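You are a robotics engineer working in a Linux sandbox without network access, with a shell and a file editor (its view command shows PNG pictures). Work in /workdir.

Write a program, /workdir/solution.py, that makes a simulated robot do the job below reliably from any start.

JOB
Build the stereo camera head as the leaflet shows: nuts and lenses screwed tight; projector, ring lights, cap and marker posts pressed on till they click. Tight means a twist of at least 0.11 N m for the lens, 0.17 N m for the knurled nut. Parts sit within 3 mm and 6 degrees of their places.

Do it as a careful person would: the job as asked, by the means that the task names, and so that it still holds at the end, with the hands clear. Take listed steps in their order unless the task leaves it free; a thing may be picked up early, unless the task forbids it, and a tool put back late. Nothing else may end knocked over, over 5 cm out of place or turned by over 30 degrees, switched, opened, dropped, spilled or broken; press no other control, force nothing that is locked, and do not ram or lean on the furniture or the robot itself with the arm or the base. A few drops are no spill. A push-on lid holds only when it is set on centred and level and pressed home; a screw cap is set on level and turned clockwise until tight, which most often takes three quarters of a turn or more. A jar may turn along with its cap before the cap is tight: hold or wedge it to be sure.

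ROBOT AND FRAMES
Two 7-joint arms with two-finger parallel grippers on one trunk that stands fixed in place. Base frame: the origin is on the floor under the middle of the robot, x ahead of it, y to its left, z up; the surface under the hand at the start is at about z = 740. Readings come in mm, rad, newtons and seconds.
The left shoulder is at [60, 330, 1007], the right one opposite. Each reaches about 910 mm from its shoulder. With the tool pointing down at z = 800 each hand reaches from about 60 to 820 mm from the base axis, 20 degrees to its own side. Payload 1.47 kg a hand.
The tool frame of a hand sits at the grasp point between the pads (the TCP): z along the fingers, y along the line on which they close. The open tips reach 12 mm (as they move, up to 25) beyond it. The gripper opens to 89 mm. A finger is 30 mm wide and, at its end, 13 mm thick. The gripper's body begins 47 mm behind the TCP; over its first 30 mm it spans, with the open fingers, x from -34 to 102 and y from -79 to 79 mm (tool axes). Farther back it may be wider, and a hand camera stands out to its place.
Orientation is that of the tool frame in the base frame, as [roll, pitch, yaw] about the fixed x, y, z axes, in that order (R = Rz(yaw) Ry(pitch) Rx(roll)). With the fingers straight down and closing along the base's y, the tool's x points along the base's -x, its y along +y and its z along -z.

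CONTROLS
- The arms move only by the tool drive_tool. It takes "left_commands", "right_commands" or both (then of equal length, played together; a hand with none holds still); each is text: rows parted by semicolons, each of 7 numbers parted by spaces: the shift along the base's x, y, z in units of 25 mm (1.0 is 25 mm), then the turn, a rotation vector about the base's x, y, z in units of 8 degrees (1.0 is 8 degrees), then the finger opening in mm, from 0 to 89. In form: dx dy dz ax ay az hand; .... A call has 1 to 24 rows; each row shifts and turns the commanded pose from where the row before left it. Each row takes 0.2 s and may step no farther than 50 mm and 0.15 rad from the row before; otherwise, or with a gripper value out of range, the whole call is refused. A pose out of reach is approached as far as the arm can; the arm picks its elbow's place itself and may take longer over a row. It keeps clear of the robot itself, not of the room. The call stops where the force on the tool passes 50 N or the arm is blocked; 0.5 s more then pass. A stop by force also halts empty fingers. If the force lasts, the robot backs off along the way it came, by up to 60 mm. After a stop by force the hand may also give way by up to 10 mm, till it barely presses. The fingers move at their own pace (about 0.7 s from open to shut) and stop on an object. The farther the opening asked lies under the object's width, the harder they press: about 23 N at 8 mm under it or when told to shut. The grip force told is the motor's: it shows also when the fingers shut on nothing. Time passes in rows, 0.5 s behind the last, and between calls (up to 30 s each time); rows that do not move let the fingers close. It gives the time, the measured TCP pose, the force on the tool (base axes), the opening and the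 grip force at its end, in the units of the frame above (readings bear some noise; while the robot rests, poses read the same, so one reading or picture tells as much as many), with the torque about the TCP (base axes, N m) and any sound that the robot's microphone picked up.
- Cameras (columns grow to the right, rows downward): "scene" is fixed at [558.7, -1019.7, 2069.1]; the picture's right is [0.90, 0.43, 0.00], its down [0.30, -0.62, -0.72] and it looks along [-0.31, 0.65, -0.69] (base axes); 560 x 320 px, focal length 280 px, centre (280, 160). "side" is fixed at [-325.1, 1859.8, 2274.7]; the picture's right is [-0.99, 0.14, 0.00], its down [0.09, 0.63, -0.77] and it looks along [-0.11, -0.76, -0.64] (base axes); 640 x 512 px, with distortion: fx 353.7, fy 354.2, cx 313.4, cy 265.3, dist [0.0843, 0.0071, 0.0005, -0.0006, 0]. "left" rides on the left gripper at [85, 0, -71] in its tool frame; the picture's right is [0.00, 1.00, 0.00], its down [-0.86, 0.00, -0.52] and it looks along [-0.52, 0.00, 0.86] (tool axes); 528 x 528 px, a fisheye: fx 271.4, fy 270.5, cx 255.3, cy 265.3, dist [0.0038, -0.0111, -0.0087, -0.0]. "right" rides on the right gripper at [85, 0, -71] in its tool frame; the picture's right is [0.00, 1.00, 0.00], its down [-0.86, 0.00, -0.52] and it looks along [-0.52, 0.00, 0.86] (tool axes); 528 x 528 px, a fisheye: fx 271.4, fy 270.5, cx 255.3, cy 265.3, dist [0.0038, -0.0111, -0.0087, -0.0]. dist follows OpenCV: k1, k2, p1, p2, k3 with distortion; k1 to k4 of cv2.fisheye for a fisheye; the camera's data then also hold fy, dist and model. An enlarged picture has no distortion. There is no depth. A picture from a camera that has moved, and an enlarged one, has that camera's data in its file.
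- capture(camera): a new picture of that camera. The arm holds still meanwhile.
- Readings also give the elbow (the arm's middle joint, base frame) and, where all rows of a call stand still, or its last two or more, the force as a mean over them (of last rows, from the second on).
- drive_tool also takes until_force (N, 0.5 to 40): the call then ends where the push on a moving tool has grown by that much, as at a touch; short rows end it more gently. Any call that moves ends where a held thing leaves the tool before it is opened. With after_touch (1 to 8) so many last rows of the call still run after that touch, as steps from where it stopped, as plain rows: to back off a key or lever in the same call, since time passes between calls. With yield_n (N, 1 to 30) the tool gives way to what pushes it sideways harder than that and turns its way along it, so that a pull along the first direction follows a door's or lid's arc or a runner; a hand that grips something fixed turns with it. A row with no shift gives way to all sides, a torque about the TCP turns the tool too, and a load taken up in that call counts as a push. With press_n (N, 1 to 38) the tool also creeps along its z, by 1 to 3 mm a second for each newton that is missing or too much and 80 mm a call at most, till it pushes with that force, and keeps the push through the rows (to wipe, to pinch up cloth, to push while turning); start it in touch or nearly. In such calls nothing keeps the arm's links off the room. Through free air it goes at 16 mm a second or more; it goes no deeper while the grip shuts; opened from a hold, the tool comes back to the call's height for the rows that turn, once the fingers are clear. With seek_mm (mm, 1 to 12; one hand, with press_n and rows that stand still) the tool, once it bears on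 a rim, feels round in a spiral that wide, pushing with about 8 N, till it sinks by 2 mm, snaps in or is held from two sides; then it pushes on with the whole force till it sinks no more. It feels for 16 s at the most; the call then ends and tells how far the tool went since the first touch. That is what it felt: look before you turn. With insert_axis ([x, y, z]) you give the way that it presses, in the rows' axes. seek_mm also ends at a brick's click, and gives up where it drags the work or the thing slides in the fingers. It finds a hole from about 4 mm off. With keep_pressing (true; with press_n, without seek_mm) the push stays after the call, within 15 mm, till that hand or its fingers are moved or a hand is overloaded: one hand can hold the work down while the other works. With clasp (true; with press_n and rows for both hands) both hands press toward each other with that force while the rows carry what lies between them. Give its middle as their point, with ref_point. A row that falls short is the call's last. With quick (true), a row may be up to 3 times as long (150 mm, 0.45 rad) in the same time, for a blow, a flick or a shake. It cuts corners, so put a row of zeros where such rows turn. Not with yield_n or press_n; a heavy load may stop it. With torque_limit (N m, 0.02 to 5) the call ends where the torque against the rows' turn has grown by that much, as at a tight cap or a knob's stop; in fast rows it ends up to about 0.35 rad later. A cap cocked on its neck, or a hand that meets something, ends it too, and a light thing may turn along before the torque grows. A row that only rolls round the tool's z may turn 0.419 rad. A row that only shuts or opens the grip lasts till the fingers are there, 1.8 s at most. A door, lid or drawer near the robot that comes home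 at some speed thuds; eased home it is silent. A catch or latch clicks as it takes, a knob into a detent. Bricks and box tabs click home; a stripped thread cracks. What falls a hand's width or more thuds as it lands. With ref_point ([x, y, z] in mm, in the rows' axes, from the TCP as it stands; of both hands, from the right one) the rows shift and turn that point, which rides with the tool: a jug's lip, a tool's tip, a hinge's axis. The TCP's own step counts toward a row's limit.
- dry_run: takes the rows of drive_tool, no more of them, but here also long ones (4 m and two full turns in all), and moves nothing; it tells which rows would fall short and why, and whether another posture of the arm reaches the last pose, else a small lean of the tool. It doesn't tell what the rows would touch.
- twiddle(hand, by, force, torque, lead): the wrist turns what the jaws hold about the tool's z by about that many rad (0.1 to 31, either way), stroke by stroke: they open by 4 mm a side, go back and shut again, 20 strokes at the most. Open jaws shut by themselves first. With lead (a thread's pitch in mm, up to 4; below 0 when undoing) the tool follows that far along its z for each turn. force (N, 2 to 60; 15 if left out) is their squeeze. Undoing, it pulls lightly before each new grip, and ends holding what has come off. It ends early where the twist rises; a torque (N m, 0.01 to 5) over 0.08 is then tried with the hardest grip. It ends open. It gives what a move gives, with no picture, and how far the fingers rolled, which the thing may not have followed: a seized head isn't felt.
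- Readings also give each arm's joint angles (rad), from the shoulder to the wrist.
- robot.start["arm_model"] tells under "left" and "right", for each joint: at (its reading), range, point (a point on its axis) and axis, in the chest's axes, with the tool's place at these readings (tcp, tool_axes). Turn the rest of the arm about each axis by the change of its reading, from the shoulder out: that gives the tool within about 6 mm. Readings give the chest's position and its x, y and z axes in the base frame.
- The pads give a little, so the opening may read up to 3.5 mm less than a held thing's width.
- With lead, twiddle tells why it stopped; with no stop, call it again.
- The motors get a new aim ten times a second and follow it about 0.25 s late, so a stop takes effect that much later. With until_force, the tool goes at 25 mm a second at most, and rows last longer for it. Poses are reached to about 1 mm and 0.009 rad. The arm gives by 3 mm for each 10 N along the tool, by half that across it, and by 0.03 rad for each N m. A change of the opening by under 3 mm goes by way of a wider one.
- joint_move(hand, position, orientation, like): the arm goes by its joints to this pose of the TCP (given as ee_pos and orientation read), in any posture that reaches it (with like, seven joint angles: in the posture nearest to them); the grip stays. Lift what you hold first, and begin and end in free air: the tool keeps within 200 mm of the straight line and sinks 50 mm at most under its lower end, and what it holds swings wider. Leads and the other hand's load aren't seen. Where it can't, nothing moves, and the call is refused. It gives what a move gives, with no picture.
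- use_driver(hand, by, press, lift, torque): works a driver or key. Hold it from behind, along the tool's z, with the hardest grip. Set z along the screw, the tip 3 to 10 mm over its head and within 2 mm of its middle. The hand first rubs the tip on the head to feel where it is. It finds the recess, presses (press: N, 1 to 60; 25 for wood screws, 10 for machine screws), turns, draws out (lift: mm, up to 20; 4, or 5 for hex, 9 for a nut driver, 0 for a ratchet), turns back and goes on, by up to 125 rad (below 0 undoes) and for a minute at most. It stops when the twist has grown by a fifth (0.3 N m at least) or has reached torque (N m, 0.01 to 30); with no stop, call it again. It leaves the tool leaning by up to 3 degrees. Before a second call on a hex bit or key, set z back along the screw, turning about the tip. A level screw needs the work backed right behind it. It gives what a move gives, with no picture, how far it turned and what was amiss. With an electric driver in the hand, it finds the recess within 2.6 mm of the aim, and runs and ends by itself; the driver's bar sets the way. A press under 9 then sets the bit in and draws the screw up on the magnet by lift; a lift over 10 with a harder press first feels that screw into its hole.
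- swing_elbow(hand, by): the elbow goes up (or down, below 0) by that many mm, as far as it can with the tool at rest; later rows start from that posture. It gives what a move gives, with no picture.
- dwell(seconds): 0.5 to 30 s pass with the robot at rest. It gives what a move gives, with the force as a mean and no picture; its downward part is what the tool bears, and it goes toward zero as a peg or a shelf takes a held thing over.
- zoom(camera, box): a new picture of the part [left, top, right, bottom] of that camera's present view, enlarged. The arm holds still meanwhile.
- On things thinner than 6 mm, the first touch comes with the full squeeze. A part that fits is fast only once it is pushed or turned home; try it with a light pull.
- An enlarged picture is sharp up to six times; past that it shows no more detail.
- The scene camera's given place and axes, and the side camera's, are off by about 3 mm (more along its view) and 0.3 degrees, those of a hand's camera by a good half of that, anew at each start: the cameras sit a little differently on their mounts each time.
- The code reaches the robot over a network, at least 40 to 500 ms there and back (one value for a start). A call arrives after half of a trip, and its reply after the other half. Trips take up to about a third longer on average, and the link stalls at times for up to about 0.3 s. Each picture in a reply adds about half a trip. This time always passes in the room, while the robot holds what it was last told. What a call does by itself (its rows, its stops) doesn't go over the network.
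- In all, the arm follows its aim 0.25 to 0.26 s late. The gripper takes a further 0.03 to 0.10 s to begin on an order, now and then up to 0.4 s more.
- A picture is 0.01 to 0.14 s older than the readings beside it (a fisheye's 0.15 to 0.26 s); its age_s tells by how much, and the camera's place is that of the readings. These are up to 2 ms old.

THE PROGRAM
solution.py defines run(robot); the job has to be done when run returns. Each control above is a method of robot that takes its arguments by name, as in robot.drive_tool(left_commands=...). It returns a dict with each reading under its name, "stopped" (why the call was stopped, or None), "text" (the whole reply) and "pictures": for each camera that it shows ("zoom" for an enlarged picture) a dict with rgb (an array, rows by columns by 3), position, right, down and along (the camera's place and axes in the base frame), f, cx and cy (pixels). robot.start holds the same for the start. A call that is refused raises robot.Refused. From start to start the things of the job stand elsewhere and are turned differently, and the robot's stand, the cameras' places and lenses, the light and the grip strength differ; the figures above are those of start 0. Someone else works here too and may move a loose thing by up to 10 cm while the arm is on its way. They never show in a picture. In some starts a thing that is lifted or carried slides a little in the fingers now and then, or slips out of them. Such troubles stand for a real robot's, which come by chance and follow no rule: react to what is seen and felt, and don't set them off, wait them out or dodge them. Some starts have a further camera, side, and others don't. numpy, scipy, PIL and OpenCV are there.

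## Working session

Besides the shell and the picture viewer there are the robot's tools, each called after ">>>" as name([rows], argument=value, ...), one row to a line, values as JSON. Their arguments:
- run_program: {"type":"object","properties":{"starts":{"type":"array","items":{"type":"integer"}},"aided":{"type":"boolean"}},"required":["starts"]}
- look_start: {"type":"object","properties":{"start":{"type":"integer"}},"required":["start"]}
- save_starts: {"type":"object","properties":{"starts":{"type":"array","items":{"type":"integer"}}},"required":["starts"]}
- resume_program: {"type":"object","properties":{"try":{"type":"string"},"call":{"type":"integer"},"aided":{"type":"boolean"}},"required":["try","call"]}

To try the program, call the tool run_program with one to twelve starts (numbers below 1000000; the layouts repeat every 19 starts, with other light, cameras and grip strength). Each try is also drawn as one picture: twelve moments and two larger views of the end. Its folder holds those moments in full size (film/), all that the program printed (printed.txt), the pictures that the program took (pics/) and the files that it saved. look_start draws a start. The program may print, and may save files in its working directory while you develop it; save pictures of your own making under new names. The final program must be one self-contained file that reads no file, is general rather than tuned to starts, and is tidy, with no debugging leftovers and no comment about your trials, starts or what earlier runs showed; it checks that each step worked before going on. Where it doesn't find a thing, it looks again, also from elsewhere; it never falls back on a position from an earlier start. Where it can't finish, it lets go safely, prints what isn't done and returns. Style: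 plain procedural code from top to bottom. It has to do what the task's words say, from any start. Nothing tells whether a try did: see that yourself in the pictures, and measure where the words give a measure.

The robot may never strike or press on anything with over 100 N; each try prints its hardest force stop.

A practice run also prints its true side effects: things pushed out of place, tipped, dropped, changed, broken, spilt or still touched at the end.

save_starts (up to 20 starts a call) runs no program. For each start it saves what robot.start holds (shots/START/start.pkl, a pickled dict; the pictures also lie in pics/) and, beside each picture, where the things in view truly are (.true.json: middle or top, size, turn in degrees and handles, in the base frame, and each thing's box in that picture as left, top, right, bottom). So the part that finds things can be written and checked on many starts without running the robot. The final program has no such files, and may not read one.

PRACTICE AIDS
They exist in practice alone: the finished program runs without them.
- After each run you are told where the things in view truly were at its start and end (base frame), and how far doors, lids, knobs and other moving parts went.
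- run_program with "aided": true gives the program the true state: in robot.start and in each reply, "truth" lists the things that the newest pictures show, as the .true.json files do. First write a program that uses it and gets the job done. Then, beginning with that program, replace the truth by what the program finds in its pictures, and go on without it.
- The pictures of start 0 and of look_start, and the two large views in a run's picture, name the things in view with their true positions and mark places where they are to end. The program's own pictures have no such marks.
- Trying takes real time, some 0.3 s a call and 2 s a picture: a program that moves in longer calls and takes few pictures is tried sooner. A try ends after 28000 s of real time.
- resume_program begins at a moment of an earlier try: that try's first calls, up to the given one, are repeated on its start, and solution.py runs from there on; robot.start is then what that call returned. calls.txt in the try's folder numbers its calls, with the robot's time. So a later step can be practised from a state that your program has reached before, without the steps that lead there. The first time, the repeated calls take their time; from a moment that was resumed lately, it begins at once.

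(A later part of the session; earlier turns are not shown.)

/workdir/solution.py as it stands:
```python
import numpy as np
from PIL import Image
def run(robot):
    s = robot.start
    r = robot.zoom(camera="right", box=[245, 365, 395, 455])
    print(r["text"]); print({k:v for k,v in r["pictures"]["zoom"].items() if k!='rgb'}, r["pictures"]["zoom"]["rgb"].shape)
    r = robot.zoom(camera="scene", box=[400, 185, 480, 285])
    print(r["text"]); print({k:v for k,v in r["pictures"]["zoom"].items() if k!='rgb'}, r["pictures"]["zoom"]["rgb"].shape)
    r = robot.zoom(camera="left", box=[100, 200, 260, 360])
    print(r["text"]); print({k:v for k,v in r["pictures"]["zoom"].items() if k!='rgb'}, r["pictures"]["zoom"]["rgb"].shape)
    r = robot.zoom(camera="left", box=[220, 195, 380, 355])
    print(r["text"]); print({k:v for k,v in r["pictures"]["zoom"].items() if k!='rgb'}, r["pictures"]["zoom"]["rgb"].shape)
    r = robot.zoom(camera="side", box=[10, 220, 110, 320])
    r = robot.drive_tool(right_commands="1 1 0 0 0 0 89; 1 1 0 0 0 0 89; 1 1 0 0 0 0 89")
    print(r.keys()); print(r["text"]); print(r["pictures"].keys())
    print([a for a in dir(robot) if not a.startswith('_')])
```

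View /workdir/runs/003_start0/film.png

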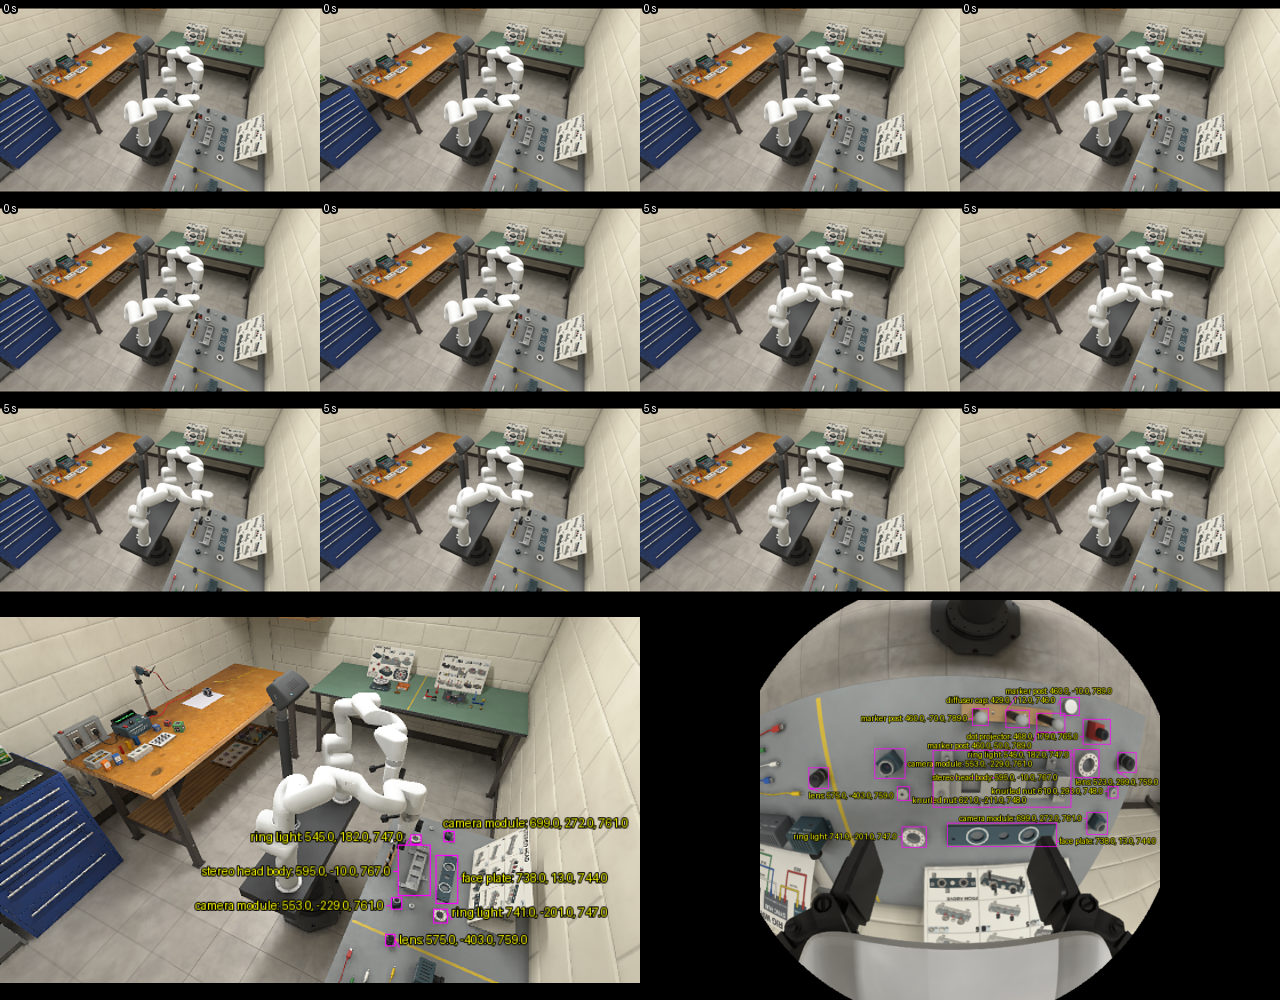

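View /workdir/runs/003_start0/pics/001_zoom.png

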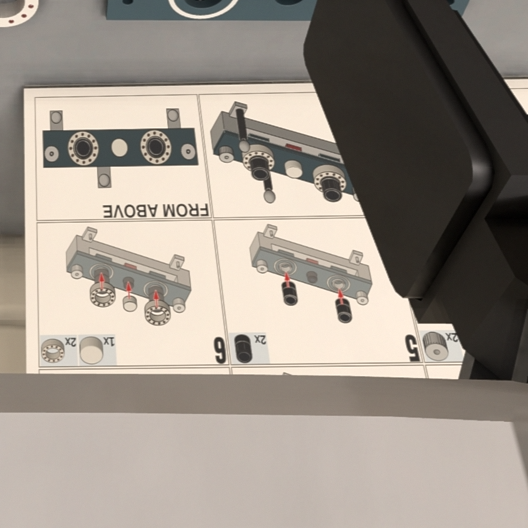

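View /workdir/runs/003_start0/pics/002_zoom.png

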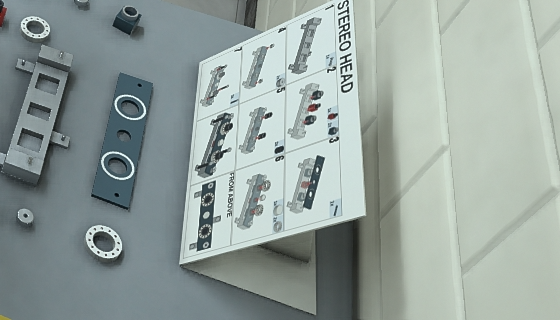

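View /workdir/runs/003_start0/pics/003_zoom.png

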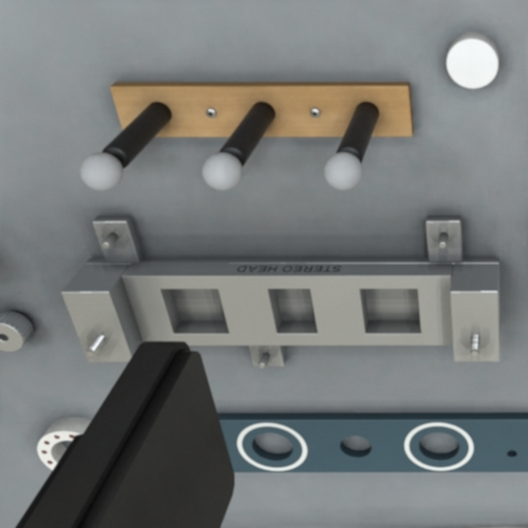

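View /workdir/runs/003_start0/pics/004_zoom.png

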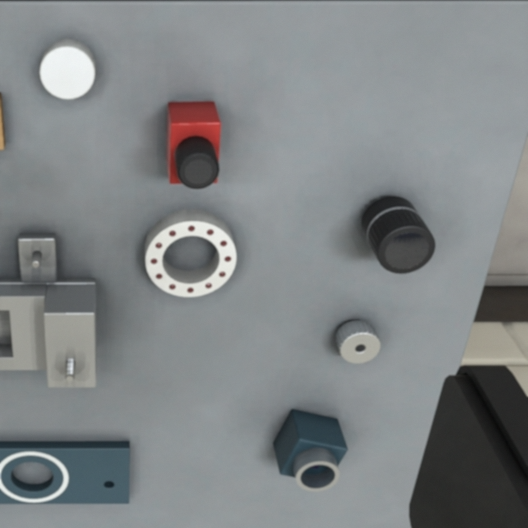

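```bash
cd /workdir; mkdir -p dev; cat > dev/base.py <<'EOF'
import numpy as np, cv2
from scipy.spatial.transform import Rotation as Rot

class S: pass
G = S()

def note(r):
    G.last = r
    return r

def pose(hand):
    return np.array(G.last[hand + "_ee_pos"], float), Rot.from_euler("xyz", G.last[hand + "_orientation"])

def down(yaw_deg, pitch_deg=0.0):
    """fingers down; yaw 0 = start attitude; pitch>0 leans the fingers away from the camera side"""
    return Rot.from_euler("z", yaw_deg, degrees=True) * Rot.from_euler("y", -pitch_deg, degrees=True) * Rot.from_euler("xyz", [np.pi, 0, np.pi])

def rows_to(hand, p, R, grip, step=40.0, turn=0.13):
    p0, R0 = pose(hand)
    d = np.array(p, float) - p0
    w = (R * R0.inv()).as_rotvec()
    n = max(1, int(np.ceil(max(np.linalg.norm(d) / step, np.linalg.norm(w) / turn))))
    row = " ".join("%.4f" % v for v in list(d / n / 25) + list(np.degrees(w) / n / 8)) + " %.1f" % grip
    return [row] * n

def go(hand, p, R, grip=89, **kw):
    rows = rows_to(hand, p, R, grip)
    for i in range(0, len(rows), 24):
        note(G.robot.drive_tool(**{hand + "_commands": ";".join(rows[i:i + 24])}, **kw))
    q, Q = pose(hand)
    print("go", hand, np.round(p, 1), "err", np.round(q - p, 1), np.round(np.degrees((Q * R.inv()).as_rotvec()), 2), G.last["stopped"], "J", G.last[hand + "_joint angles"], "t", G.last["clock"])
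    return G.last

def zoom(cam, box):
    r = note(G.robot.zoom(camera=cam, box=[int(b) for b in box]))
    return r["pictures"]["zoom"]
def cap(cam):
    r = note(G.robot.capture(camera=cam))
    return r["pictures"][cam]
EOF
cat dev/base.py > solution.py; cat >> solution.py <<'EOF'
def run(robot):
    G.robot = robot; G.last = robot.start
    go("left", [367, 300, 1080], down(0))
    go("right", [640, -40, 1040], down(0, 35))
    go("right", [640, -40, 1040], down(0, 35))
    note(robot.dwell(seconds=1)); print(G.last["text"])
    p = cap("right")
    print(G.last.keys())
    zoom("right", [100, 120, 420, 440])
    for i in range(3):
        for j in range(3):
            x, y = 140+ 80*i, 200+55*j
            zoom("right", [x, y, x+100, y+100])
EOF
```

```text
(no output)
```

>>> run_program(starts=[0])

```text
start 0: the program ran to its end; ended at 13 s after 15 calls; force stops 0; side effects: none; picture: runs/004_start0/film.png
truly, at the start (base frame, mm): face plate middle [738.0, 13.0, 744.0], turned -90.0 degrees; camera module middle [699.0, 272.0, 761.0], turned 164.0 degrees; camera module middle [553.0, -229.0, 761.0], turned 30.0 degrees; dot projector middle [468.0, 179.0, 765.0], turned 91.0 degrees; diffuser cap middle [429.0, 112.0, 746.0], turned 123.0 degrees; lens middle [523.0, 299.0, 759.0], turned -42.0 degrees; ring light middle [545.0, 182.0, 747.0], turned -178.0 degrees; knurled nut middle [610.0, 293.0, 748.0], turned -43.0 degrees; lens middle [575.0, -403.0, 759.0], turned 93.0 degrees; ring light middle [741.0, -201.0, 747.0], turned 48.0 degrees; knurled nut middle [621.0, -211.0, 748.0], turned 160.0 degrees; marker post middle [460.0, 50.0, 789.0], turned 90.0 degrees; marker post middle [460.0, -10.0, 789.0],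 turned 90.0 degrees; marker post middle [460.0, -70.0, 789.0], turned 90.0 degrees; stereo head body middle [595.0, -10.0, 767.0], turned -90.0 degrees
truly, at the end (base frame, mm): face plate middle [738.0, 13.0, 744.0], turned -90.0 degrees; camera module middle [699.0, 272.0, 761.0], turned 164.0 degrees; camera module middle [553.0, -229.0, 761.0], turned 30.0 degrees; dot projector middle [468.0, 179.0, 765.0], turned 91.0 degrees; diffuser cap middle [429.0, 112.0, 746.0], turned 123.0 degrees; lens middle [523.0, 299.0, 759.0], turned -42.0 degrees; ring light middle [545.0, 182.0, 747.0], turned -178.0 degrees; knurled nut middle [610.0, 293.0, 748.0], turned -43.0 degrees; lens middle [575.0, -403.0, 759.0], turned 93.0 degrees; ring light middle [741.0, -201.0, 747.0], turned 48.0 degrees; knurled nut middle [621.0, -211.0, 748.0], turned 160.0 degrees; marker post middle [460.0, 50.0, 789.0], turned 90.0 degrees; marker post middle [460.0, -10.0, 789.0], turned 90.0 degrees; marker post middle [460.0, -70.0, 789.0], turned 90.0 degrees; stereo head body middle [595.0, -10.0, 767.0], turned -90.0 degrees; leaflet middle [942.0, 29.0, 873.0], turned -88.0 degrees
go left [ 367  300 1080] err [ 0.6 -1.5 -1.1] [-0.09  0.   -0.03] None J [0.899, -0.71, -0.539, 2.225, -0.34, 1.553, -2.662] t 1.8
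go right [ 640  -40 1040] err [-0.6 -0.9  1.3] [-0.26  0.22 -0.27] None J [1.415, 0.368, -1.004, 1.78, 0.021, 0.618, -2.623] t 4.0
go right [ 640  -40 1040] err [ 0.4 -0.3 -0.6] [ 0.17 -0.41  0.44] None J [1.414, 0.365, -1.0, 1.798, 0.021, 0.588, -2.628] t 5.1
clock: 6.9
left_ee_pos: [367.8, 298.5, 1079.0]
left_orientation: [3.141, 0.0, -3.14]
left_contact_force: [0.3, 0.4, 0.2]
left_mean force: [0.07, -0.1, 0.13]
left_torque: [0.01, -0.01, 0.0]
left_finger_gap: 88.8
left_finger_force: 0.1
left_joint angles: [0.899, -0.709, -0.539, 2.225, -0.34, 1.553, -2.66]
left_elbow: [-16.3, 467.7, 1258.1]
right_ee_pos: [640.5, -40.6, 1039.1]
right_orientation: [3.14, 0.618, -3.136]
right_contact_force: [-0.3, 0.3, 0.5]
right_mean force: [-0.17, -0.04, 0.08]
right_torque: [0.02, 0.01, -0.01]
right_finger_gap: 88.8
right_finger_force: 0.1
right_joint angles: [1.414, 0.365, -1.0, 1.798, 0.021, 0.588, -2.628]
right_elbow: [123.2, -207.1, 1272.4]
chest position: [0.1, -0.1, 1007.0]
chest axes: [[1.0, 0.0, 0.0], [0.0, 1.0, 0.0], [0.0, 0.0, 1.0]]
dict_keys(['stopped', 'text', 'taken', 'pictures'])
```

View /workdir/runs/004_start0/pics/001_right.png

```text
The path /workdir/runs/004_start0/pics/001_right.png does not exist. Please provide a valid path.
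```

```bash
cd /workdir; ls runs/004_start0/pics; cat > dev/tile.py <<'EOF'
import sys, cv2, numpy as np
def tile(files, out, cols=3, rot=False, scale=1.0):
    ims=[cv2.imread(f) if isinstance(f,str) else f for f in files]
    if rot: ims=[cv2.rotate(i,cv2.ROTATE_180) for i in ims]
    if scale!=1: ims=[cv2.resize(i,None,fx=scale,fy=scale,interpolation=cv2.INTER_AREA if scale<1 else cv2.INTER_CUBIC) for i in ims]
    h=max(i.shape[0] for i in ims); w=max(i.shape[1] for i in ims)
    rows=(len(ims)+cols-1)//cols
    T=np.zeros((rows*h,cols*w,3),np.uint8)
    for k,i in enumerate(ims):
        T[k//cols*h:k//cols*h+i.shape[0], k%cols*w:k%cols*w+i.shape[1]]=i
        if isinstance(files[k],str): cv2.putText(T,files[k].split('/')[-1][:-4],(k%cols*w+3,k//cols*h+14),0,0.45,(0,255,255),1)
    cv2.imwrite(out,T)
if __name__=="__main__":
    a=sys.argv[1:]
    out=a[0]; cols=int(a[1]); rot=a[2]=='r'; sc=float(a[3])
    tile(a[4:],out,cols,rot,sc)
EOF
mkdir -p v; python3 dev/tile.py v/a.png 1 r 2 runs/004_start0/pics/002_zoom.png
```

```text
000_left.json
000_left.png
000_right.json
000_right.png
000_scene.json
000_scene.png
000_side.json
000_side.png
006_right.json
006_right.png
007_zoom.json
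007_zoom.png
008_zoom.json
008_zoom.png
009_zoom.json
009_zoom.png
010_zoom.json
010_zoom.png
011_zoom.json
011_zoom.png
012_zoom.json
012_zoom.png
014_zoom.json
014_zoom.png
015_zoom.json
015_zoom.png
016_zoom.json
016_zoom.png
017_zoom.json
017_zoom.png[ WARN:0@0.018] global loadsave.cpp:275 findDecoder imread_('runs/004_start0/pics/002_zoom.png'): can't open/read file: check file path/integrity
Traceback (most recent call last):
  File "/workdir/dev/tile.py", line 16, in <module>
    tile(a[4:],out,cols,rot,sc)
    ~~~~^^^^^^^^^^^^^^^^^^^^^^^
  File "/workdir/dev/tile.py", line 5, in tile
    if scale!=1: ims=[cv2.resize(i,None,fx=scale,fy=scale,interpolation=cv2.INTER_AREA if scale<1 else cv2.INTER_CUBIC) for i in ims]
                      ~~~~~~~~~~^^^^^^^^^^^^^^^^^^^^^^^^^^^^^^^^^^^^^^^^^^^^^^^^^^^^^^^^^^^^^^^^^^^^^^^^^^^^^^^^^^^^^^^
cv2.error: OpenCV(4.12.0) /io/opencv/modules/imgproc/src/resize.cpp:4208: error: (-215:Assertion failed) !ssize.empty() in function 'resize'
```

View /workdir/v/a.png

```text
The path /workdir/v/a.png does not exist. Please provide a valid path.
```

```bash
cd /workdir; python3 dev/tile.py v/a.png 2 r 1.5 runs/004_start0/pics/006_right.png runs/004_start0/pics/007_zoom.png; python3 dev/tile.py v/b.png 3 r 1 runs/004_start0/pics/0{08,09,10,11,12,14,15,16,17}_zoom.png
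```

```text
(no output)
```

View /workdir/v/a.png

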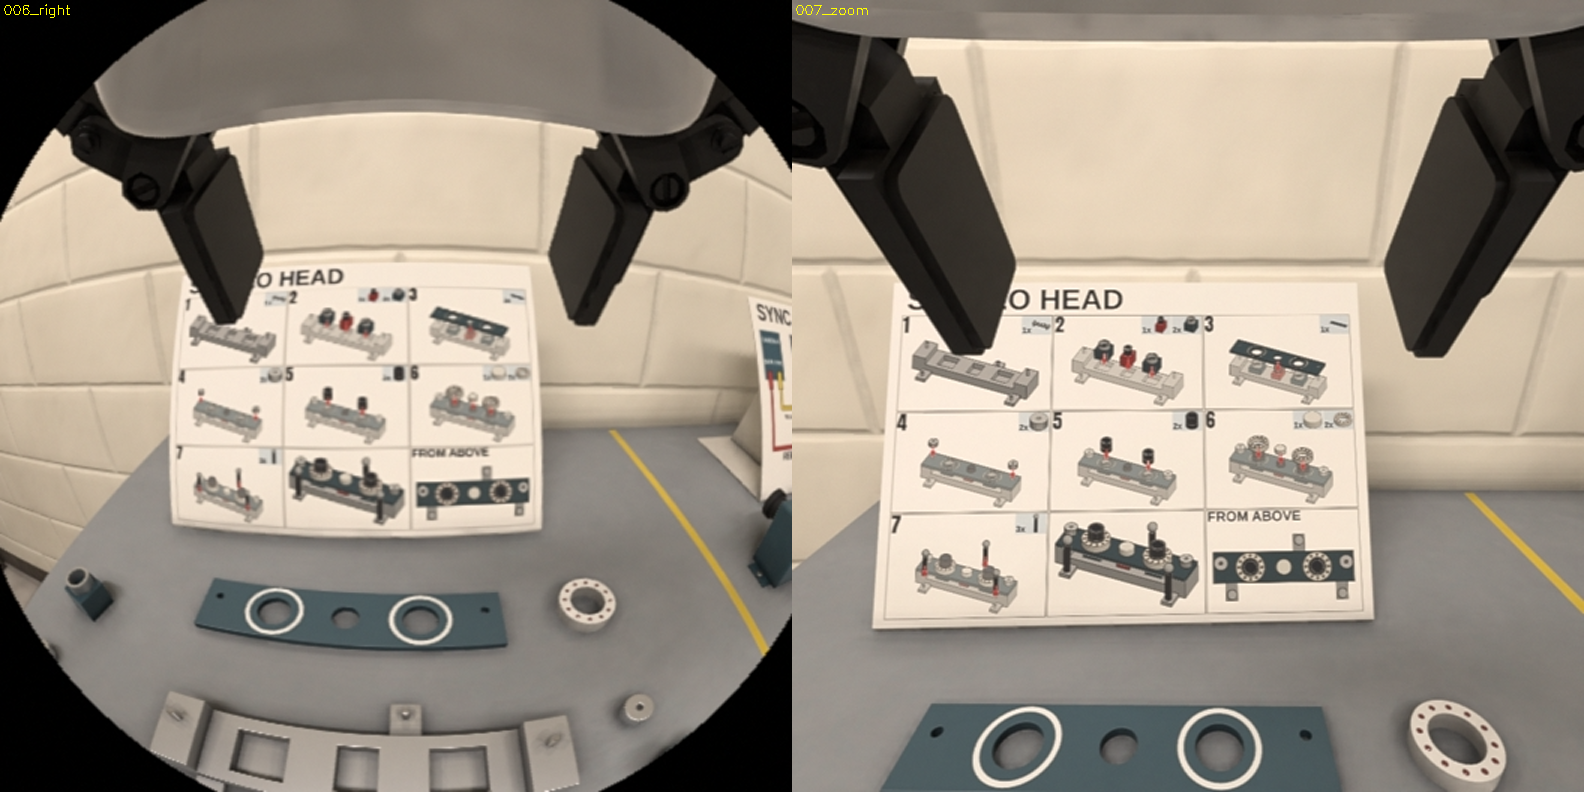

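View /workdir/v/b.png

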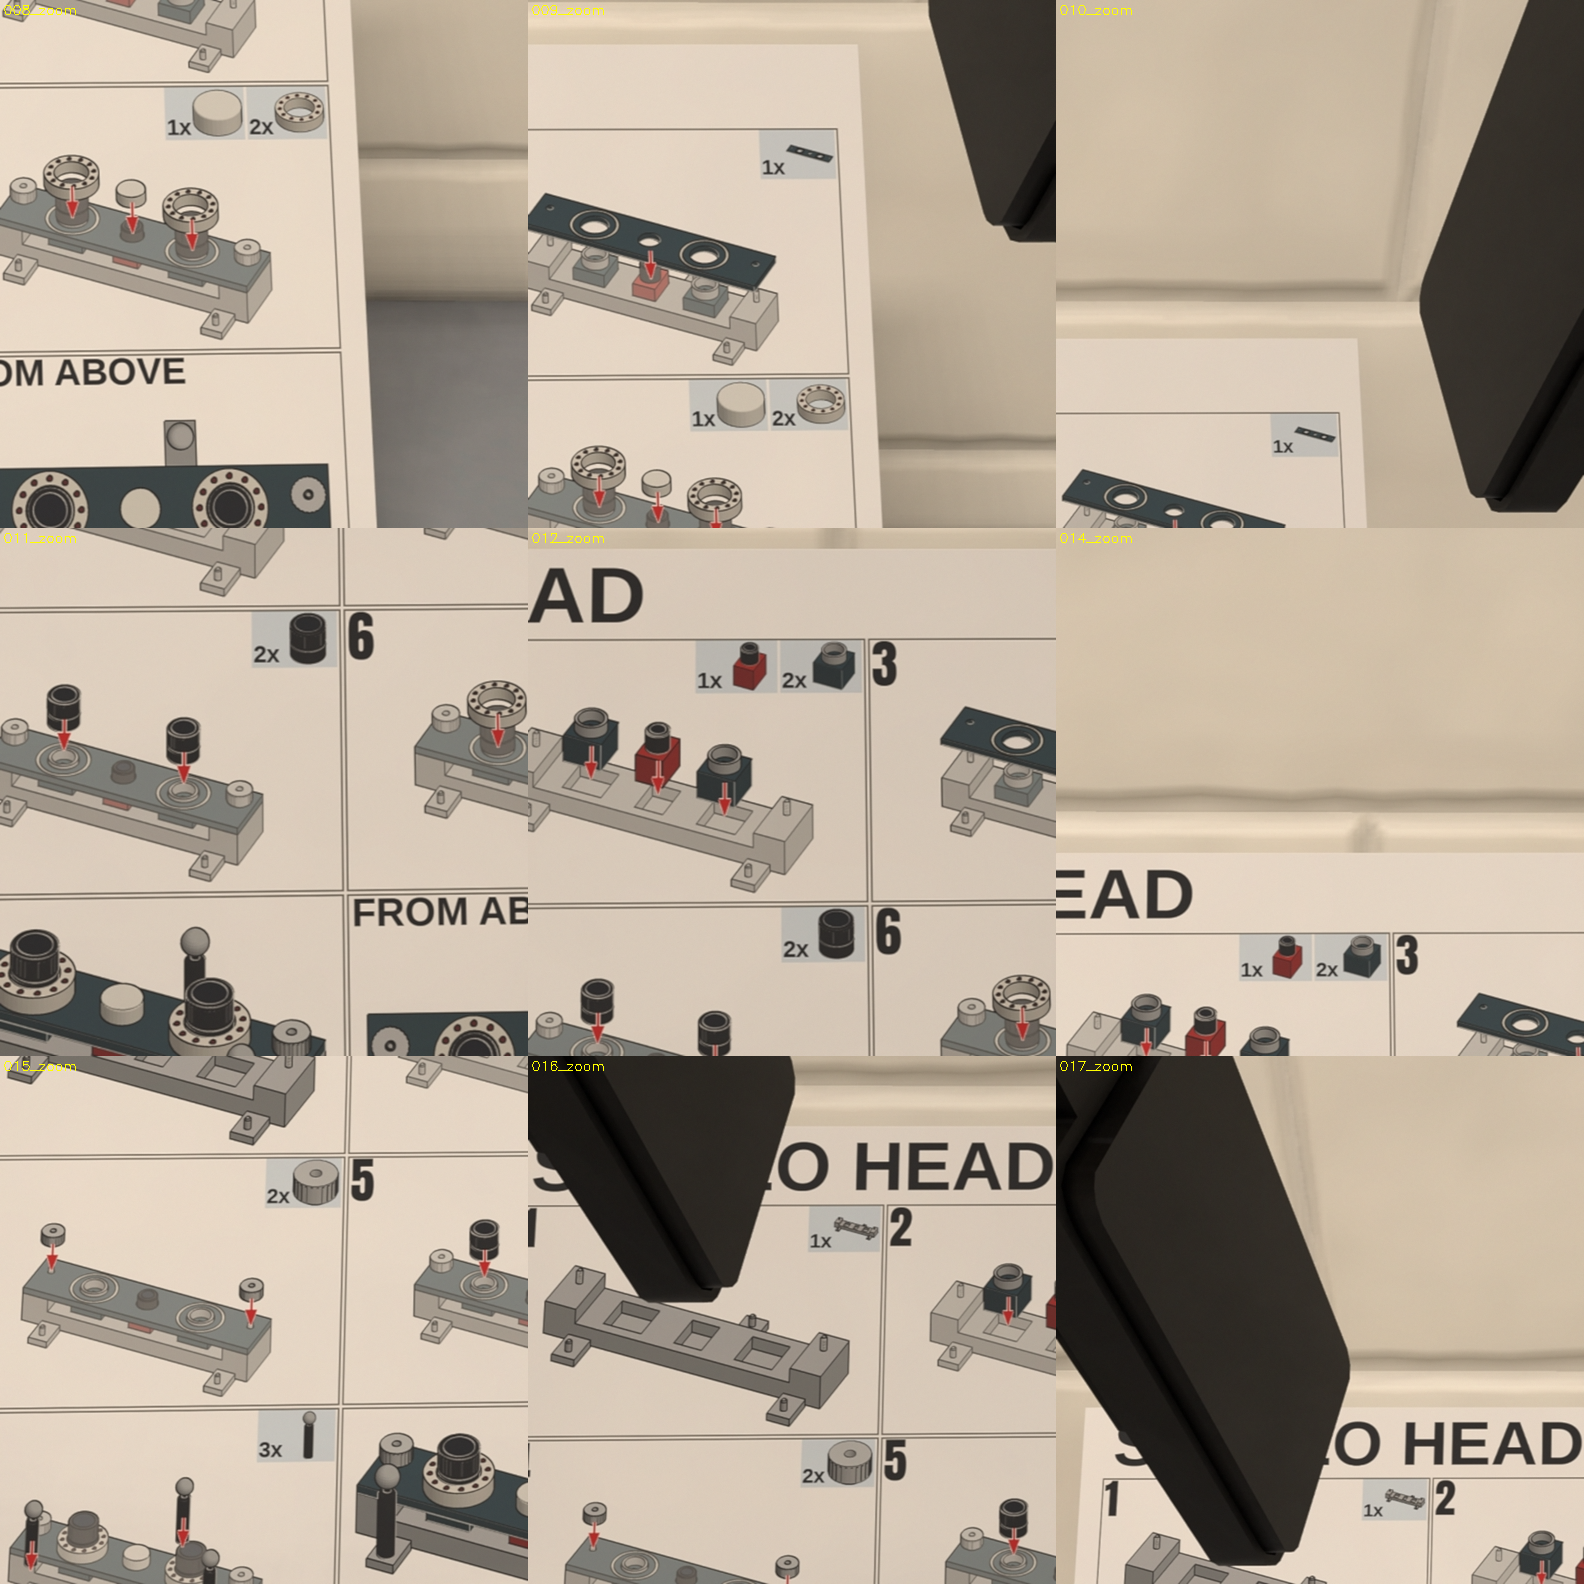

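```bash
cd /workdir; cat > dev/base.py <<'EOF'
import numpy as np, cv2, pickle
from scipy.spatial.transform import Rotation as Rot

class S: pass
G = S()
G.shots = []

def note(r):
    G.last = r
    return r

def init(robot):
    G.robot = robot; G.last = robot.start
    G.fish = {h: robot.start["pictures"][h] for h in ("left", "right") if h in robot.start.get("pictures", {})}
    for h in ("left", "right"):
        if h not in G.fish:
            G.fish[h] = robot.capture(camera=h)["pictures"][h]
    G.mount = {}
    for h in ("left", "right"):
        p, R = pose(h); c = G.fish[h]
        G.mount[h] = (R.inv().apply(c["position"] - p), R.inv().apply([c["right"], c["down"], c["along"]]))

def pose(hand):
    return np.array(G.last[hand + "_ee_pos"], float), Rot.from_euler("xyz", G.last[hand + "_orientation"])

def down(yaw_deg, pitch_deg=0.0):
    """fingers down; yaw 0 = start attitude; pitch>0 leans the fingers away from the camera side"""
    return Rot.from_euler("z", yaw_deg, degrees=True) * Rot.from_euler("y", -pitch_deg, degrees=True) * Rot.from_euler("xyz", [np.pi, 0, np.pi])

def rows_to(hand, p, R, grip, step=40.0, turn=0.13):
    p0, R0 = pose(hand)
    d = np.array(p, float) - p0
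    w = (R * R0.inv()).as_rotvec()
    n = max(1, int(np.ceil(max(np.linalg.norm(d) / step, np.linalg.norm(w) / turn))))
    row = " ".join("%.4f" % v for v in list(d / n / 25) + list(np.degrees(w) / n / 8)) + " %.1f" % grip
    return [row] * n

def go(hand, p, R, grip=89, step=40.0, **kw):
    rows = rows_to(hand, p, R, grip, step)
    for i in range(0, len(rows), 24):
        note(G.robot.drive_tool(**{hand + "_commands": ";".join(rows[i:i + 24])}, **kw))
        if G.last["stopped"]: break
    q, Q = pose(hand)
    print("go", hand, np.round(p, 1), "err", np.round(q - p, 1), np.round(np.degrees((Q * R.inv()).as_rotvec()), 2), G.last["stopped"], "J", G.last[hand + "_joint angles"], "F", G.last[hand+"_contact_force"], "gap", G.last[hand+"_finger_gap"], G.last[hand+"_finger_force"], "t", G.last["clock"])
    return G.last

def fish_px(hand, pts):
    p, R = pose(hand); c = G.fish[hand]; t, A = G.mount[hand]
    q = (R.inv().apply(np.atleast_2d(pts) - p) - t) @ A.T
    r = np.hypot(q[:, 0], q[:, 1]) + 1e-9
    th = np.arctan2(r, q[:, 2]); k = c["dist"]
    d = th * (1 + k[0] * th**2 + k[1] * th**4 + k[2] * th**6 + k[3] * th**8)
    return np.c_[c["f"] * d * q[:, 0] / r + c["cx"], c["fy"] * d * q[:, 1] / r + c["cy"]]

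def zoom(cam, box, tag=""):
    r = G.robot.zoom(camera=cam, box=[int(b) for b in box])
    pic = r["pictures"]["zoom"]
    G.shots.append(dict(pic=pic, hand=cam, tag=tag, pose=(G.last.get(cam + "_ee_pos"), G.last.get(cam + "_orientation")), gap=G.last.get(cam+"_finger_gap")))
    return pic

def zoom_at(hand, P, rad, tag=""):
    P = np.array(P, float)
    uv = fish_px(hand, P + rad * np.r_[np.eye(3), -np.eye(3)])
    c = fish_px(hand, P)[0]; h = max(np.abs(uv - c).max(), 20)
    box = np.clip([c[0] - h, c[1] - h, c[0] + h, c[1] + h], 0, 527)
    return zoom(hand, box, tag)

def cap(cam, tag=""):
    r = G.robot.capture(camera=cam)
    pic = r["pictures"][cam]
    G.shots.append(dict(pic=pic, hand=cam, tag=tag, pose=(G.last.get(cam + "_ee_pos"), G.last.get(cam + "_orientation")), gap=G.last.get(cam+"_finger_gap")))
    return pic

def dwell(s=0.5):
    return note(G.robot.dwell(seconds=s))

def save():
    pickle.dump(G.shots, open("shots.pkl", "wb"))

def view(hand, P, yaw, dist, pitch=0.0, tilt=31.1):
    """put the camera at dist from P, with P on a ray that is tilt degrees from the tool's z"""
    R = down(yaw, pitch)
    ray = np.array([-np.sin(np.radians(tilt)), 0, np.cos(np.radians(tilt))])
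    p = np.array(P, float) - R.apply(np.array([85, 0, -71.0]) + dist * ray)
    go(hand, p, R); a = pose(hand); dwell(0.5); b = pose(hand)
    print("   settle", np.round(b[0] - a[0], 2), np.round(np.degrees((b[1] * a[1].inv()).as_rotvec()), 2))
EOF
cat dev/base.py > solution.py; cat >> solution.py <<'EOF'
def run(robot):
    init(robot)
    print(G.mount)
    go("left", [367, 330, 1080], down(0))
    B = np.array([595, -10, 765.])
    for yaw in (0, -90, -180, -250):
        view("right", B, yaw, 230, tilt=22)
        zoom_at("right", B, 150, "body")
        for dy in (-90, 0, 90):
            zoom_at("right", B + [0, dy, 0], 62, "body")
    view("right", B, -180, 300)
    view("right", B, -90, 300)
    view("right", [553, -229, 761], -20, 260)
    for nm, P, r in (("module", [553, -229, 761], 34), ("nut", [621, -211, 748], 22), ("lens", [575, -403, 759], 30), ("ring", [741, -201, 747], 36)):
        view("right", P, -10, 170, pitch=0, tilt=35)
        zoom_at("right", P, r, nm)
        view("right", P, -10, 230, pitch=30, tilt=35)
        zoom_at("right", P, r, nm)
    go("right", [427, -330, 1050], down(0))
    for nm, P, r in (("cap", [429, 112, 746], 22), ("proj", [468, 179, 765], 34), ("post", [460, 50, 789], 52)):
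        view("left", P, 10, 200, pitch=0, tilt=35)
        zoom_at("left", P, r, nm)
        view("left", P, 10, 250, pitch=30, tilt=35)
        zoom_at("left", P, r, nm)
    save()
EOF
```

```text
(no output)
```

>>> run_program(starts=[0])

```text
start 0: the program ran to its end; ended at 102 s after 74 calls; force stops 0; side effects: none; picture: runs/005_start0/film.png
truly, at the start (base frame, mm): face plate middle [738.0, 13.0, 744.0], turned -90.0 degrees; camera module middle [699.0, 272.0, 761.0], turned 164.0 degrees; camera module middle [553.0, -229.0, 761.0], turned 30.0 degrees; dot projector middle [468.0, 179.0, 765.0], turned 91.0 degrees; diffuser cap middle [429.0, 112.0, 746.0], turned 123.0 degrees; lens middle [523.0, 299.0, 759.0], turned -42.0 degrees; ring light middle [545.0, 182.0, 747.0], turned -178.0 degrees; knurled nut middle [610.0, 293.0, 748.0], turned -43.0 degrees; lens middle [575.0, -403.0, 759.0], turned 93.0 degrees; ring light middle [741.0, -201.0, 747.0], turned 48.0 degrees; knurled nut middle [621.0, -211.0, 748.0], turned 160.0 degrees; marker post middle [460.0, 50.0, 789.0], turned 90.0 degrees; marker post middle [460.0, -10.0, 789.0], turned 90.0 degrees; marker post middle [460.0, -70.0, 789.0], turned 90.0 degrees; stereo head body middle [595.0, -10.0, 767.0], turned -90.0 degrees
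truly, at the end (base frame, mm): face plate middle [738.0, 13.0, 744.0], turned -90.0 degrees; camera module middle [699.0, 272.0, 761.0], turned 164.0 degrees; camera module middle [553.0, -229.0, 761.0], turned 30.0 degrees; dot projector middle [468.0, 179.0, 765.0], turned 91.0 degrees; diffuser cap middle [429.0, 112.0, 746.0], turned 123.0 degrees; lens middle [523.0, 299.0, 759.0], turned -42.0 degrees; ring light middle [545.0, 182.0, 747.0], turned -178.0 degrees; knurled nut middle [610.0, 293.0, 748.0], turned -43.0 degrees; lens middle [575.0, -403.0, 759.0], turned 93.0 degrees; ring light middle [706.0, -249.0, 747.0], turned 38.0 degrees; knurled nut middle [621.0, -211.0, 748.0], turned 160.0 degrees; marker post middle [460.0, 50.0, 789.0], turned 90.0 degrees; marker post middle [460.0, -10.0, 789.0], turned 90.0 degrees; marker post middle [460.0, -70.0, 789.0], turned 90.0 degrees; stereo head body middle [595.0, -10.0, 767.0], turned -90.0 degrees; red plug middle [445.0, -518.0, 747.0], turned 0.0 degrees
 -0.11 -0.06]
go right [ 523.2 -193.8  826.2] err [-2.5  0.3 -1.5] [0.55 0.11 0.01] None J [1.48, 0.309, -1.138, 2.573, -0.213, -0.01, -2.327] F [0.6, -0.1, 0.3] gap 88.8 0.2 t 56.0
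   settle [ 0.4 -0.2  0. ] [-0.2   0.04  0.  ]
go right [ 562.7 -400.8  827.3] err [-3.4  1.7 -2.2] [-0.34 -0.06  0.11] None J [-0.274, 0.311, 0.145, 2.087, -0.072, 0.747, -3.053] F [-0.2, -0.5, 0.2] gap 88.8 0.1 t 60.0
   settle [ 0.   0.4 -0.1] [0. 0. 0.]
go right [ 477.2 -385.8  837.2] err [1.1 0.4 0.8] [0.29 0.04 0.16] None J [-0.562, -0.07, 0.391, 2.819, -0.201, -0.136, -2.927] F [0.2, 0.1, -1.0] gap 88.8 0.1 t 64.5
   settle [0.1 0.  0.2] [0. 0. 0.]
go right [ 728.7 -198.8  815.3] err [ 1.5 -1.6 -1.2] [-0.09  0.02  0.11] None J [-0.183, 1.045, 0.702, 1.073, -0.637, 1.225, -2.505] F [0.4, -0.6, 0.9] gap 88.8 0.0 t 69.8
   settle [-0.1  0.  -0.1] [0. 0. 0.]
go right [ 643.2 -183.8  825.2] err [ 0.8 -2.   0.1] [ 0.11  0.19 -0.19] None J [-0.237, 0.496, 0.515, 2.016, -1.201, 0.433, -1.74] F [0.2, -0.2, -0.3] gap 88.8 0.0 t 74.3
   settle [0.1 0.  0.3] [0. 0. 0.]
go right [ 427 -330 1050] err [ 0.5  4.4 -1.8] [-0.02 -0.23  0.02] None J [0.248, -0.389, -0.195, 2.183, -0.075, 1.337, -3.058] F [0.1, -0.8, 0.3] gap 88.8 0.1 t 79.0
go left [399.7 106.8 838.8] err [-0.5  4.2 -0.5] [0.16 0.26 0.  ] None J [1.154, -0.005, -0.581, 2.456, -0.005, 0.696, -2.391] F [1.1, -0.2, -0.1] gap 88.8 0.0 t 81.7
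   settle [ 0.5 -1.1  0.2] [-0.21 -0.15 -0.11]
go left [313.3  91.6 832.7] err [-1.4 -1.3  1.7] [-0.34 -0.26 -0.04] None J [1.066, -0.246, -0.147, 2.794, -1.04, 0.585, -1.155] F [-0.3, 1.2, 0.3] gap 88.8 0.0 t 85.4
   settle [-0.3 -0.3 -0.1] [ 0.07  0.19 -0.06]
go left [438.7 173.8 857.8] err [-2.1  2.6 -1.9] [0.02 0.   0.23] None J [1.115, -0.049, -0.728, 2.433, -0.047, 0.747, -2.539] F [-0.4, 0.3, 0.5] gap 88.8 0.1 t 89.2
   settle [-0.4  0.  -0.2] [ 0.11 -0.21 -0.06]
go left [352.3 158.6 851.7] err [-0.1 -0.7  0.6] [ 0.29 -0.03 -0.07] None J [0.915, -0.408, -0.288, 2.88, -1.112, 0.546, -1.391] F [0.0, 1.0, 0.5] gap 88.8 0.1 t 92.6
   settle [ 0.4 -0.2  0. ] [0.02 0.18 0.09]
go left [430.7  44.8 881.8] err [ 2.7 -1.4  0.4] [0.07 0.13 0.  ] None J [1.152, 0.126, -0.508, 2.166, 0.08, 0.869, -2.374] F [-0.7, 0.1, 0.0] gap 88.8 0.0 t 96.4
   settle [0.2 0.6 0.4] [-0.08 -0.25 -0.  ]
go left [344.3  29.6 875.7] err [ 0.3 -1.4  1.3] [-0.09  0.08  0.07] None J [1.26, -0.14, -0.274, 2.546, -0.864, 0.7, -1.311] F [0.1, -0.3, -0.3] gap 88.8 0.1 t 100.1
   settle [ 0.  -0.2 -0.3] [ 0.09  0.13 -0.05]
```

```bash
cd /workdir; head -c 3500 runs/005_start0/printed.txt; ls runs/005_start0 runs/005_start0/pics | head -30; cat > dev/sh.py <<'EOF'
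import pickle, sys, cv2, numpy as np
sys.path.insert(0,'/workdir/dev')
from tile import tile
def load(run): return pickle.load(open(f'{run}/shots.pkl','rb'))
def bgr(s): return np.ascontiguousarray(s['pic']['rgb'][:,:,::-1])
def show(shots, idx, out, cols=3, scale=1.0, rot=False):
    ims=[]
    for i in idx:
        im=bgr(shots[i]).copy()
        if rot: im=cv2.rotate(im,cv2.ROTATE_180)
        cv2.putText(im,f"{i} {shots[i]['tag']}",(3,14),0,0.5,(0,255,255),1); ims.append(im)
    tile(ims,out,cols,False,scale)
EOF
python3 -c "
import sys; sys.path.insert(0,'dev')
from sh import *
s=load('runs/005_start0'); print(len(s))
show(s,range(0,12),'v/a.png',4,0.85); show(s,range(16,30),'v/b.png',4,0.85,True)"
```

```text
{'left': (array([ 84.80063703,   1.09170247, -70.79936543]), array([[ 1.69265336e-03,  9.99999589e-01, -4.07346760e-04],
       [-8.56299613e-01,  1.21359457e-03, -5.16499371e-01],
       [-5.16499080e-01,  1.19861578e-03,  8.56300861e-01]])), 'right': (array([ 84.85698231,  -0.1054707 , -71.56990589]), array([[ 7.06344960e-04,  9.99999916e-01, -9.40673348e-05],
       [-8.56633258e-01,  4.58629856e-04, -5.15787622e-01],
       [-5.15787479e-01,  4.61855160e-04,  8.56633547e-01]]))}
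go left [ 367  330 1080] err [ 0.4 -1.5 -1.6] [-0.21  0.   -0.03] None J [0.871, -0.745, -0.576, 2.227, -0.375, 1.573, -2.717] F [-0.2, 0.1, -0.5] gap 88.8 0.1 t 1.8
go right [593.8 -10.  907.3] err [-0.6 -1.1  0.7] [-0.21 -0.    0.02] None J [1.126, 0.74, -0.853, 1.403, 0.56, 1.253, -2.913] F [-0.6, 0.1, -0.3] gap 88.8 0.1 t 4.0
   settle [-0.4  0.  -0.2] [ 0.17 -0.11 -0.06]
go right [595.   -8.8 907.3] err [ 1.5  1.4 -0.6] [-0.11 -0.09 -0.1 ] None J [1.236, 0.895, -1.108, 1.36, 0.792, 1.36, -1.442] F [0.5, -1.3, -0.1] gap 88.8 0.1 t 11.1
   settle [-0.4 -0.1 -0.1] [0.   0.   0.17]
go right [596.2 -10.  907.3] err [-0.5 -0.1  2. ] [ 0.09 -0.29 -0.23] None J [1.304, 1.025, -1.314, 1.36, 0.983, 1.463, 0.052] F [0.6, 0.8, -0.6] gap 88.8 0.0 t 18.0
   settle [-0.1  0.2 -0.1] [-0.   -0.    0.11]
go right [595.4 -11.1 907.3] err [ 0.8  0.8 -1. ] [ 0.14 -0.05 -0.13] None J [1.316, 1.114, -1.417, 1.347, 1.094, 1.534, 1.236] F [0.3, 0.3, 0.9] gap 88.8 0.0 t 24.3
   settle [-0.2 -0.1 -0.1] [0.05 0.02 0.23]
go right [665.  -10.  950.9] err [-0.4 -0.4  0.7] [-0.32  0.   -0.11] None J [0.853, 1.112, -1.169, 0.707, 0.976, 1.682, 0.209] F [0.3, -1.3, -0.4] gap 88.8 0.1 t 30.8
   settle [-0.1  0.5  0.4] [0. 0. 0.]
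go right [595.   60.  950.9] err [ 1.5 -0.5  0. ] [-0.    0.21  0.07] None J [1.122, 0.986, -1.094, 0.976, 0.836, 1.567, -1.276] F [0.8, -0.9, 0.0] gap 88.8 0.2 t 35.7
   settle [-0.5  0.4 -0.2] [-0.    0.11 -0.06]
go right [ 506.7 -212.1  912.6] err [ 2.7 -1.4  0.9] [ 0.27 -0.04 -0.09] None J [1.639, 0.312, -1.466, 2.14, 0.377, 1.002, -2.82] F [0.0, 0.1, -1.2] gap 88.8 0.0 t 40.6
   settle [0.  0.  0.1] [ 0.   -0.   -0.11]
go right [ 540.7 -226.8  829.3] err [-0.5  0.2  2. ] [-0.06  0.19 -0.  ] None J [1.051, 0.4, -0.878, 2.117, 0.426, 0.812, -3.058] F [-0.5, 0.0, 0.2] gap 88.8 0.0 t 43.6
   settle [0.1 0.1 0.2] [ 0.1  -0.08 -0.  ]
go right [ 455.2 -211.8  839.2] err [-2.2  0.9 -2.7] [ 0.24 -0.24  0.16] None J [1.3, -0.182, -1.047, 2.669, -1.417, 0.351, -1.431] F [0.6, 0.8, -0.4] gap 88.8 0.1 t 47.5
   settle [-0.2 -0.9  0.1] [-0.17  0.2  -0.  ]
go right [ 608.7 -208.8  816.3] err [ 3.4 -0.2  0.9] [-0.5  -0.03  0.17] None J [0.689, 0.564, -0.539, 1.812, 0.358, 0.866, -2.985] F [0.6, 1.2, 0.6] gap 88.8 0.2 t 52.4
   settle [ 0.1 -0.1  0.1] [-0.02 -0.11 -0.06]
go right [ 523.2 -193.8  826.2] err [-2.5  0.3 -1.5] [0.55 0.11 0.01] None J [1.48, 0.309, -1.138, 2.573, -0.213, -0.01, -2.327] F [0.6, -0.1, 0.3] gap 88.8 0.2 t 56.0
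   settle [ 0.4 -0.2  0. ] [-0.2   0.04  0.  ]
go right [ 562.7 -400.8  827.3] err [-3.4  1.7 -2.2] [-0.34 -0.06  0.11] None J [-0.274, 0.311, 0.145, 2.087, -0.072, 0.747, -3.053] F [-0.2, -0.5, 0.2] gap 88.8 0.1 t 60.0
   settle [ 0.   0.4 -0.1] [0. 0. 0.]
go right [ 477.2 -385.8  837.2] err [1.1 0.4 0.8] [0.29 0.04 0.16] None J [-0.562, -0.07, 0.391, 2.819, -0.201, -0.136, -2.927] F [0.2, 0.1, -1.0] gap 88.8 0.1 t 64.5
   settle [0.1 0.  0.2] [0. 0. 0.]
go right [ 728.7 -198.8  815.3] err [ 1.5 -1.6 -1.2] [-0.09  0.02  0.11] None J [-0.183, runs/005_start0:
calls.txt
film
film.png
pics
printed.txt
shots.pkl
solution.py

runs/005_start0/pics:
000_left.json
000_left.png
000_right.json
000_right.png
000_scene.json
000_scene.png
000_side.json
000_side.png
005_zoom.json
005_zoom.png
006_zoom.json
006_zoom.png
007_zoom.json
007_zoom.png
008_zoom.json
008_zoom.png
012_zoom.json
012_zoom.png
013_zoom.json
013_zoom.png
30
```

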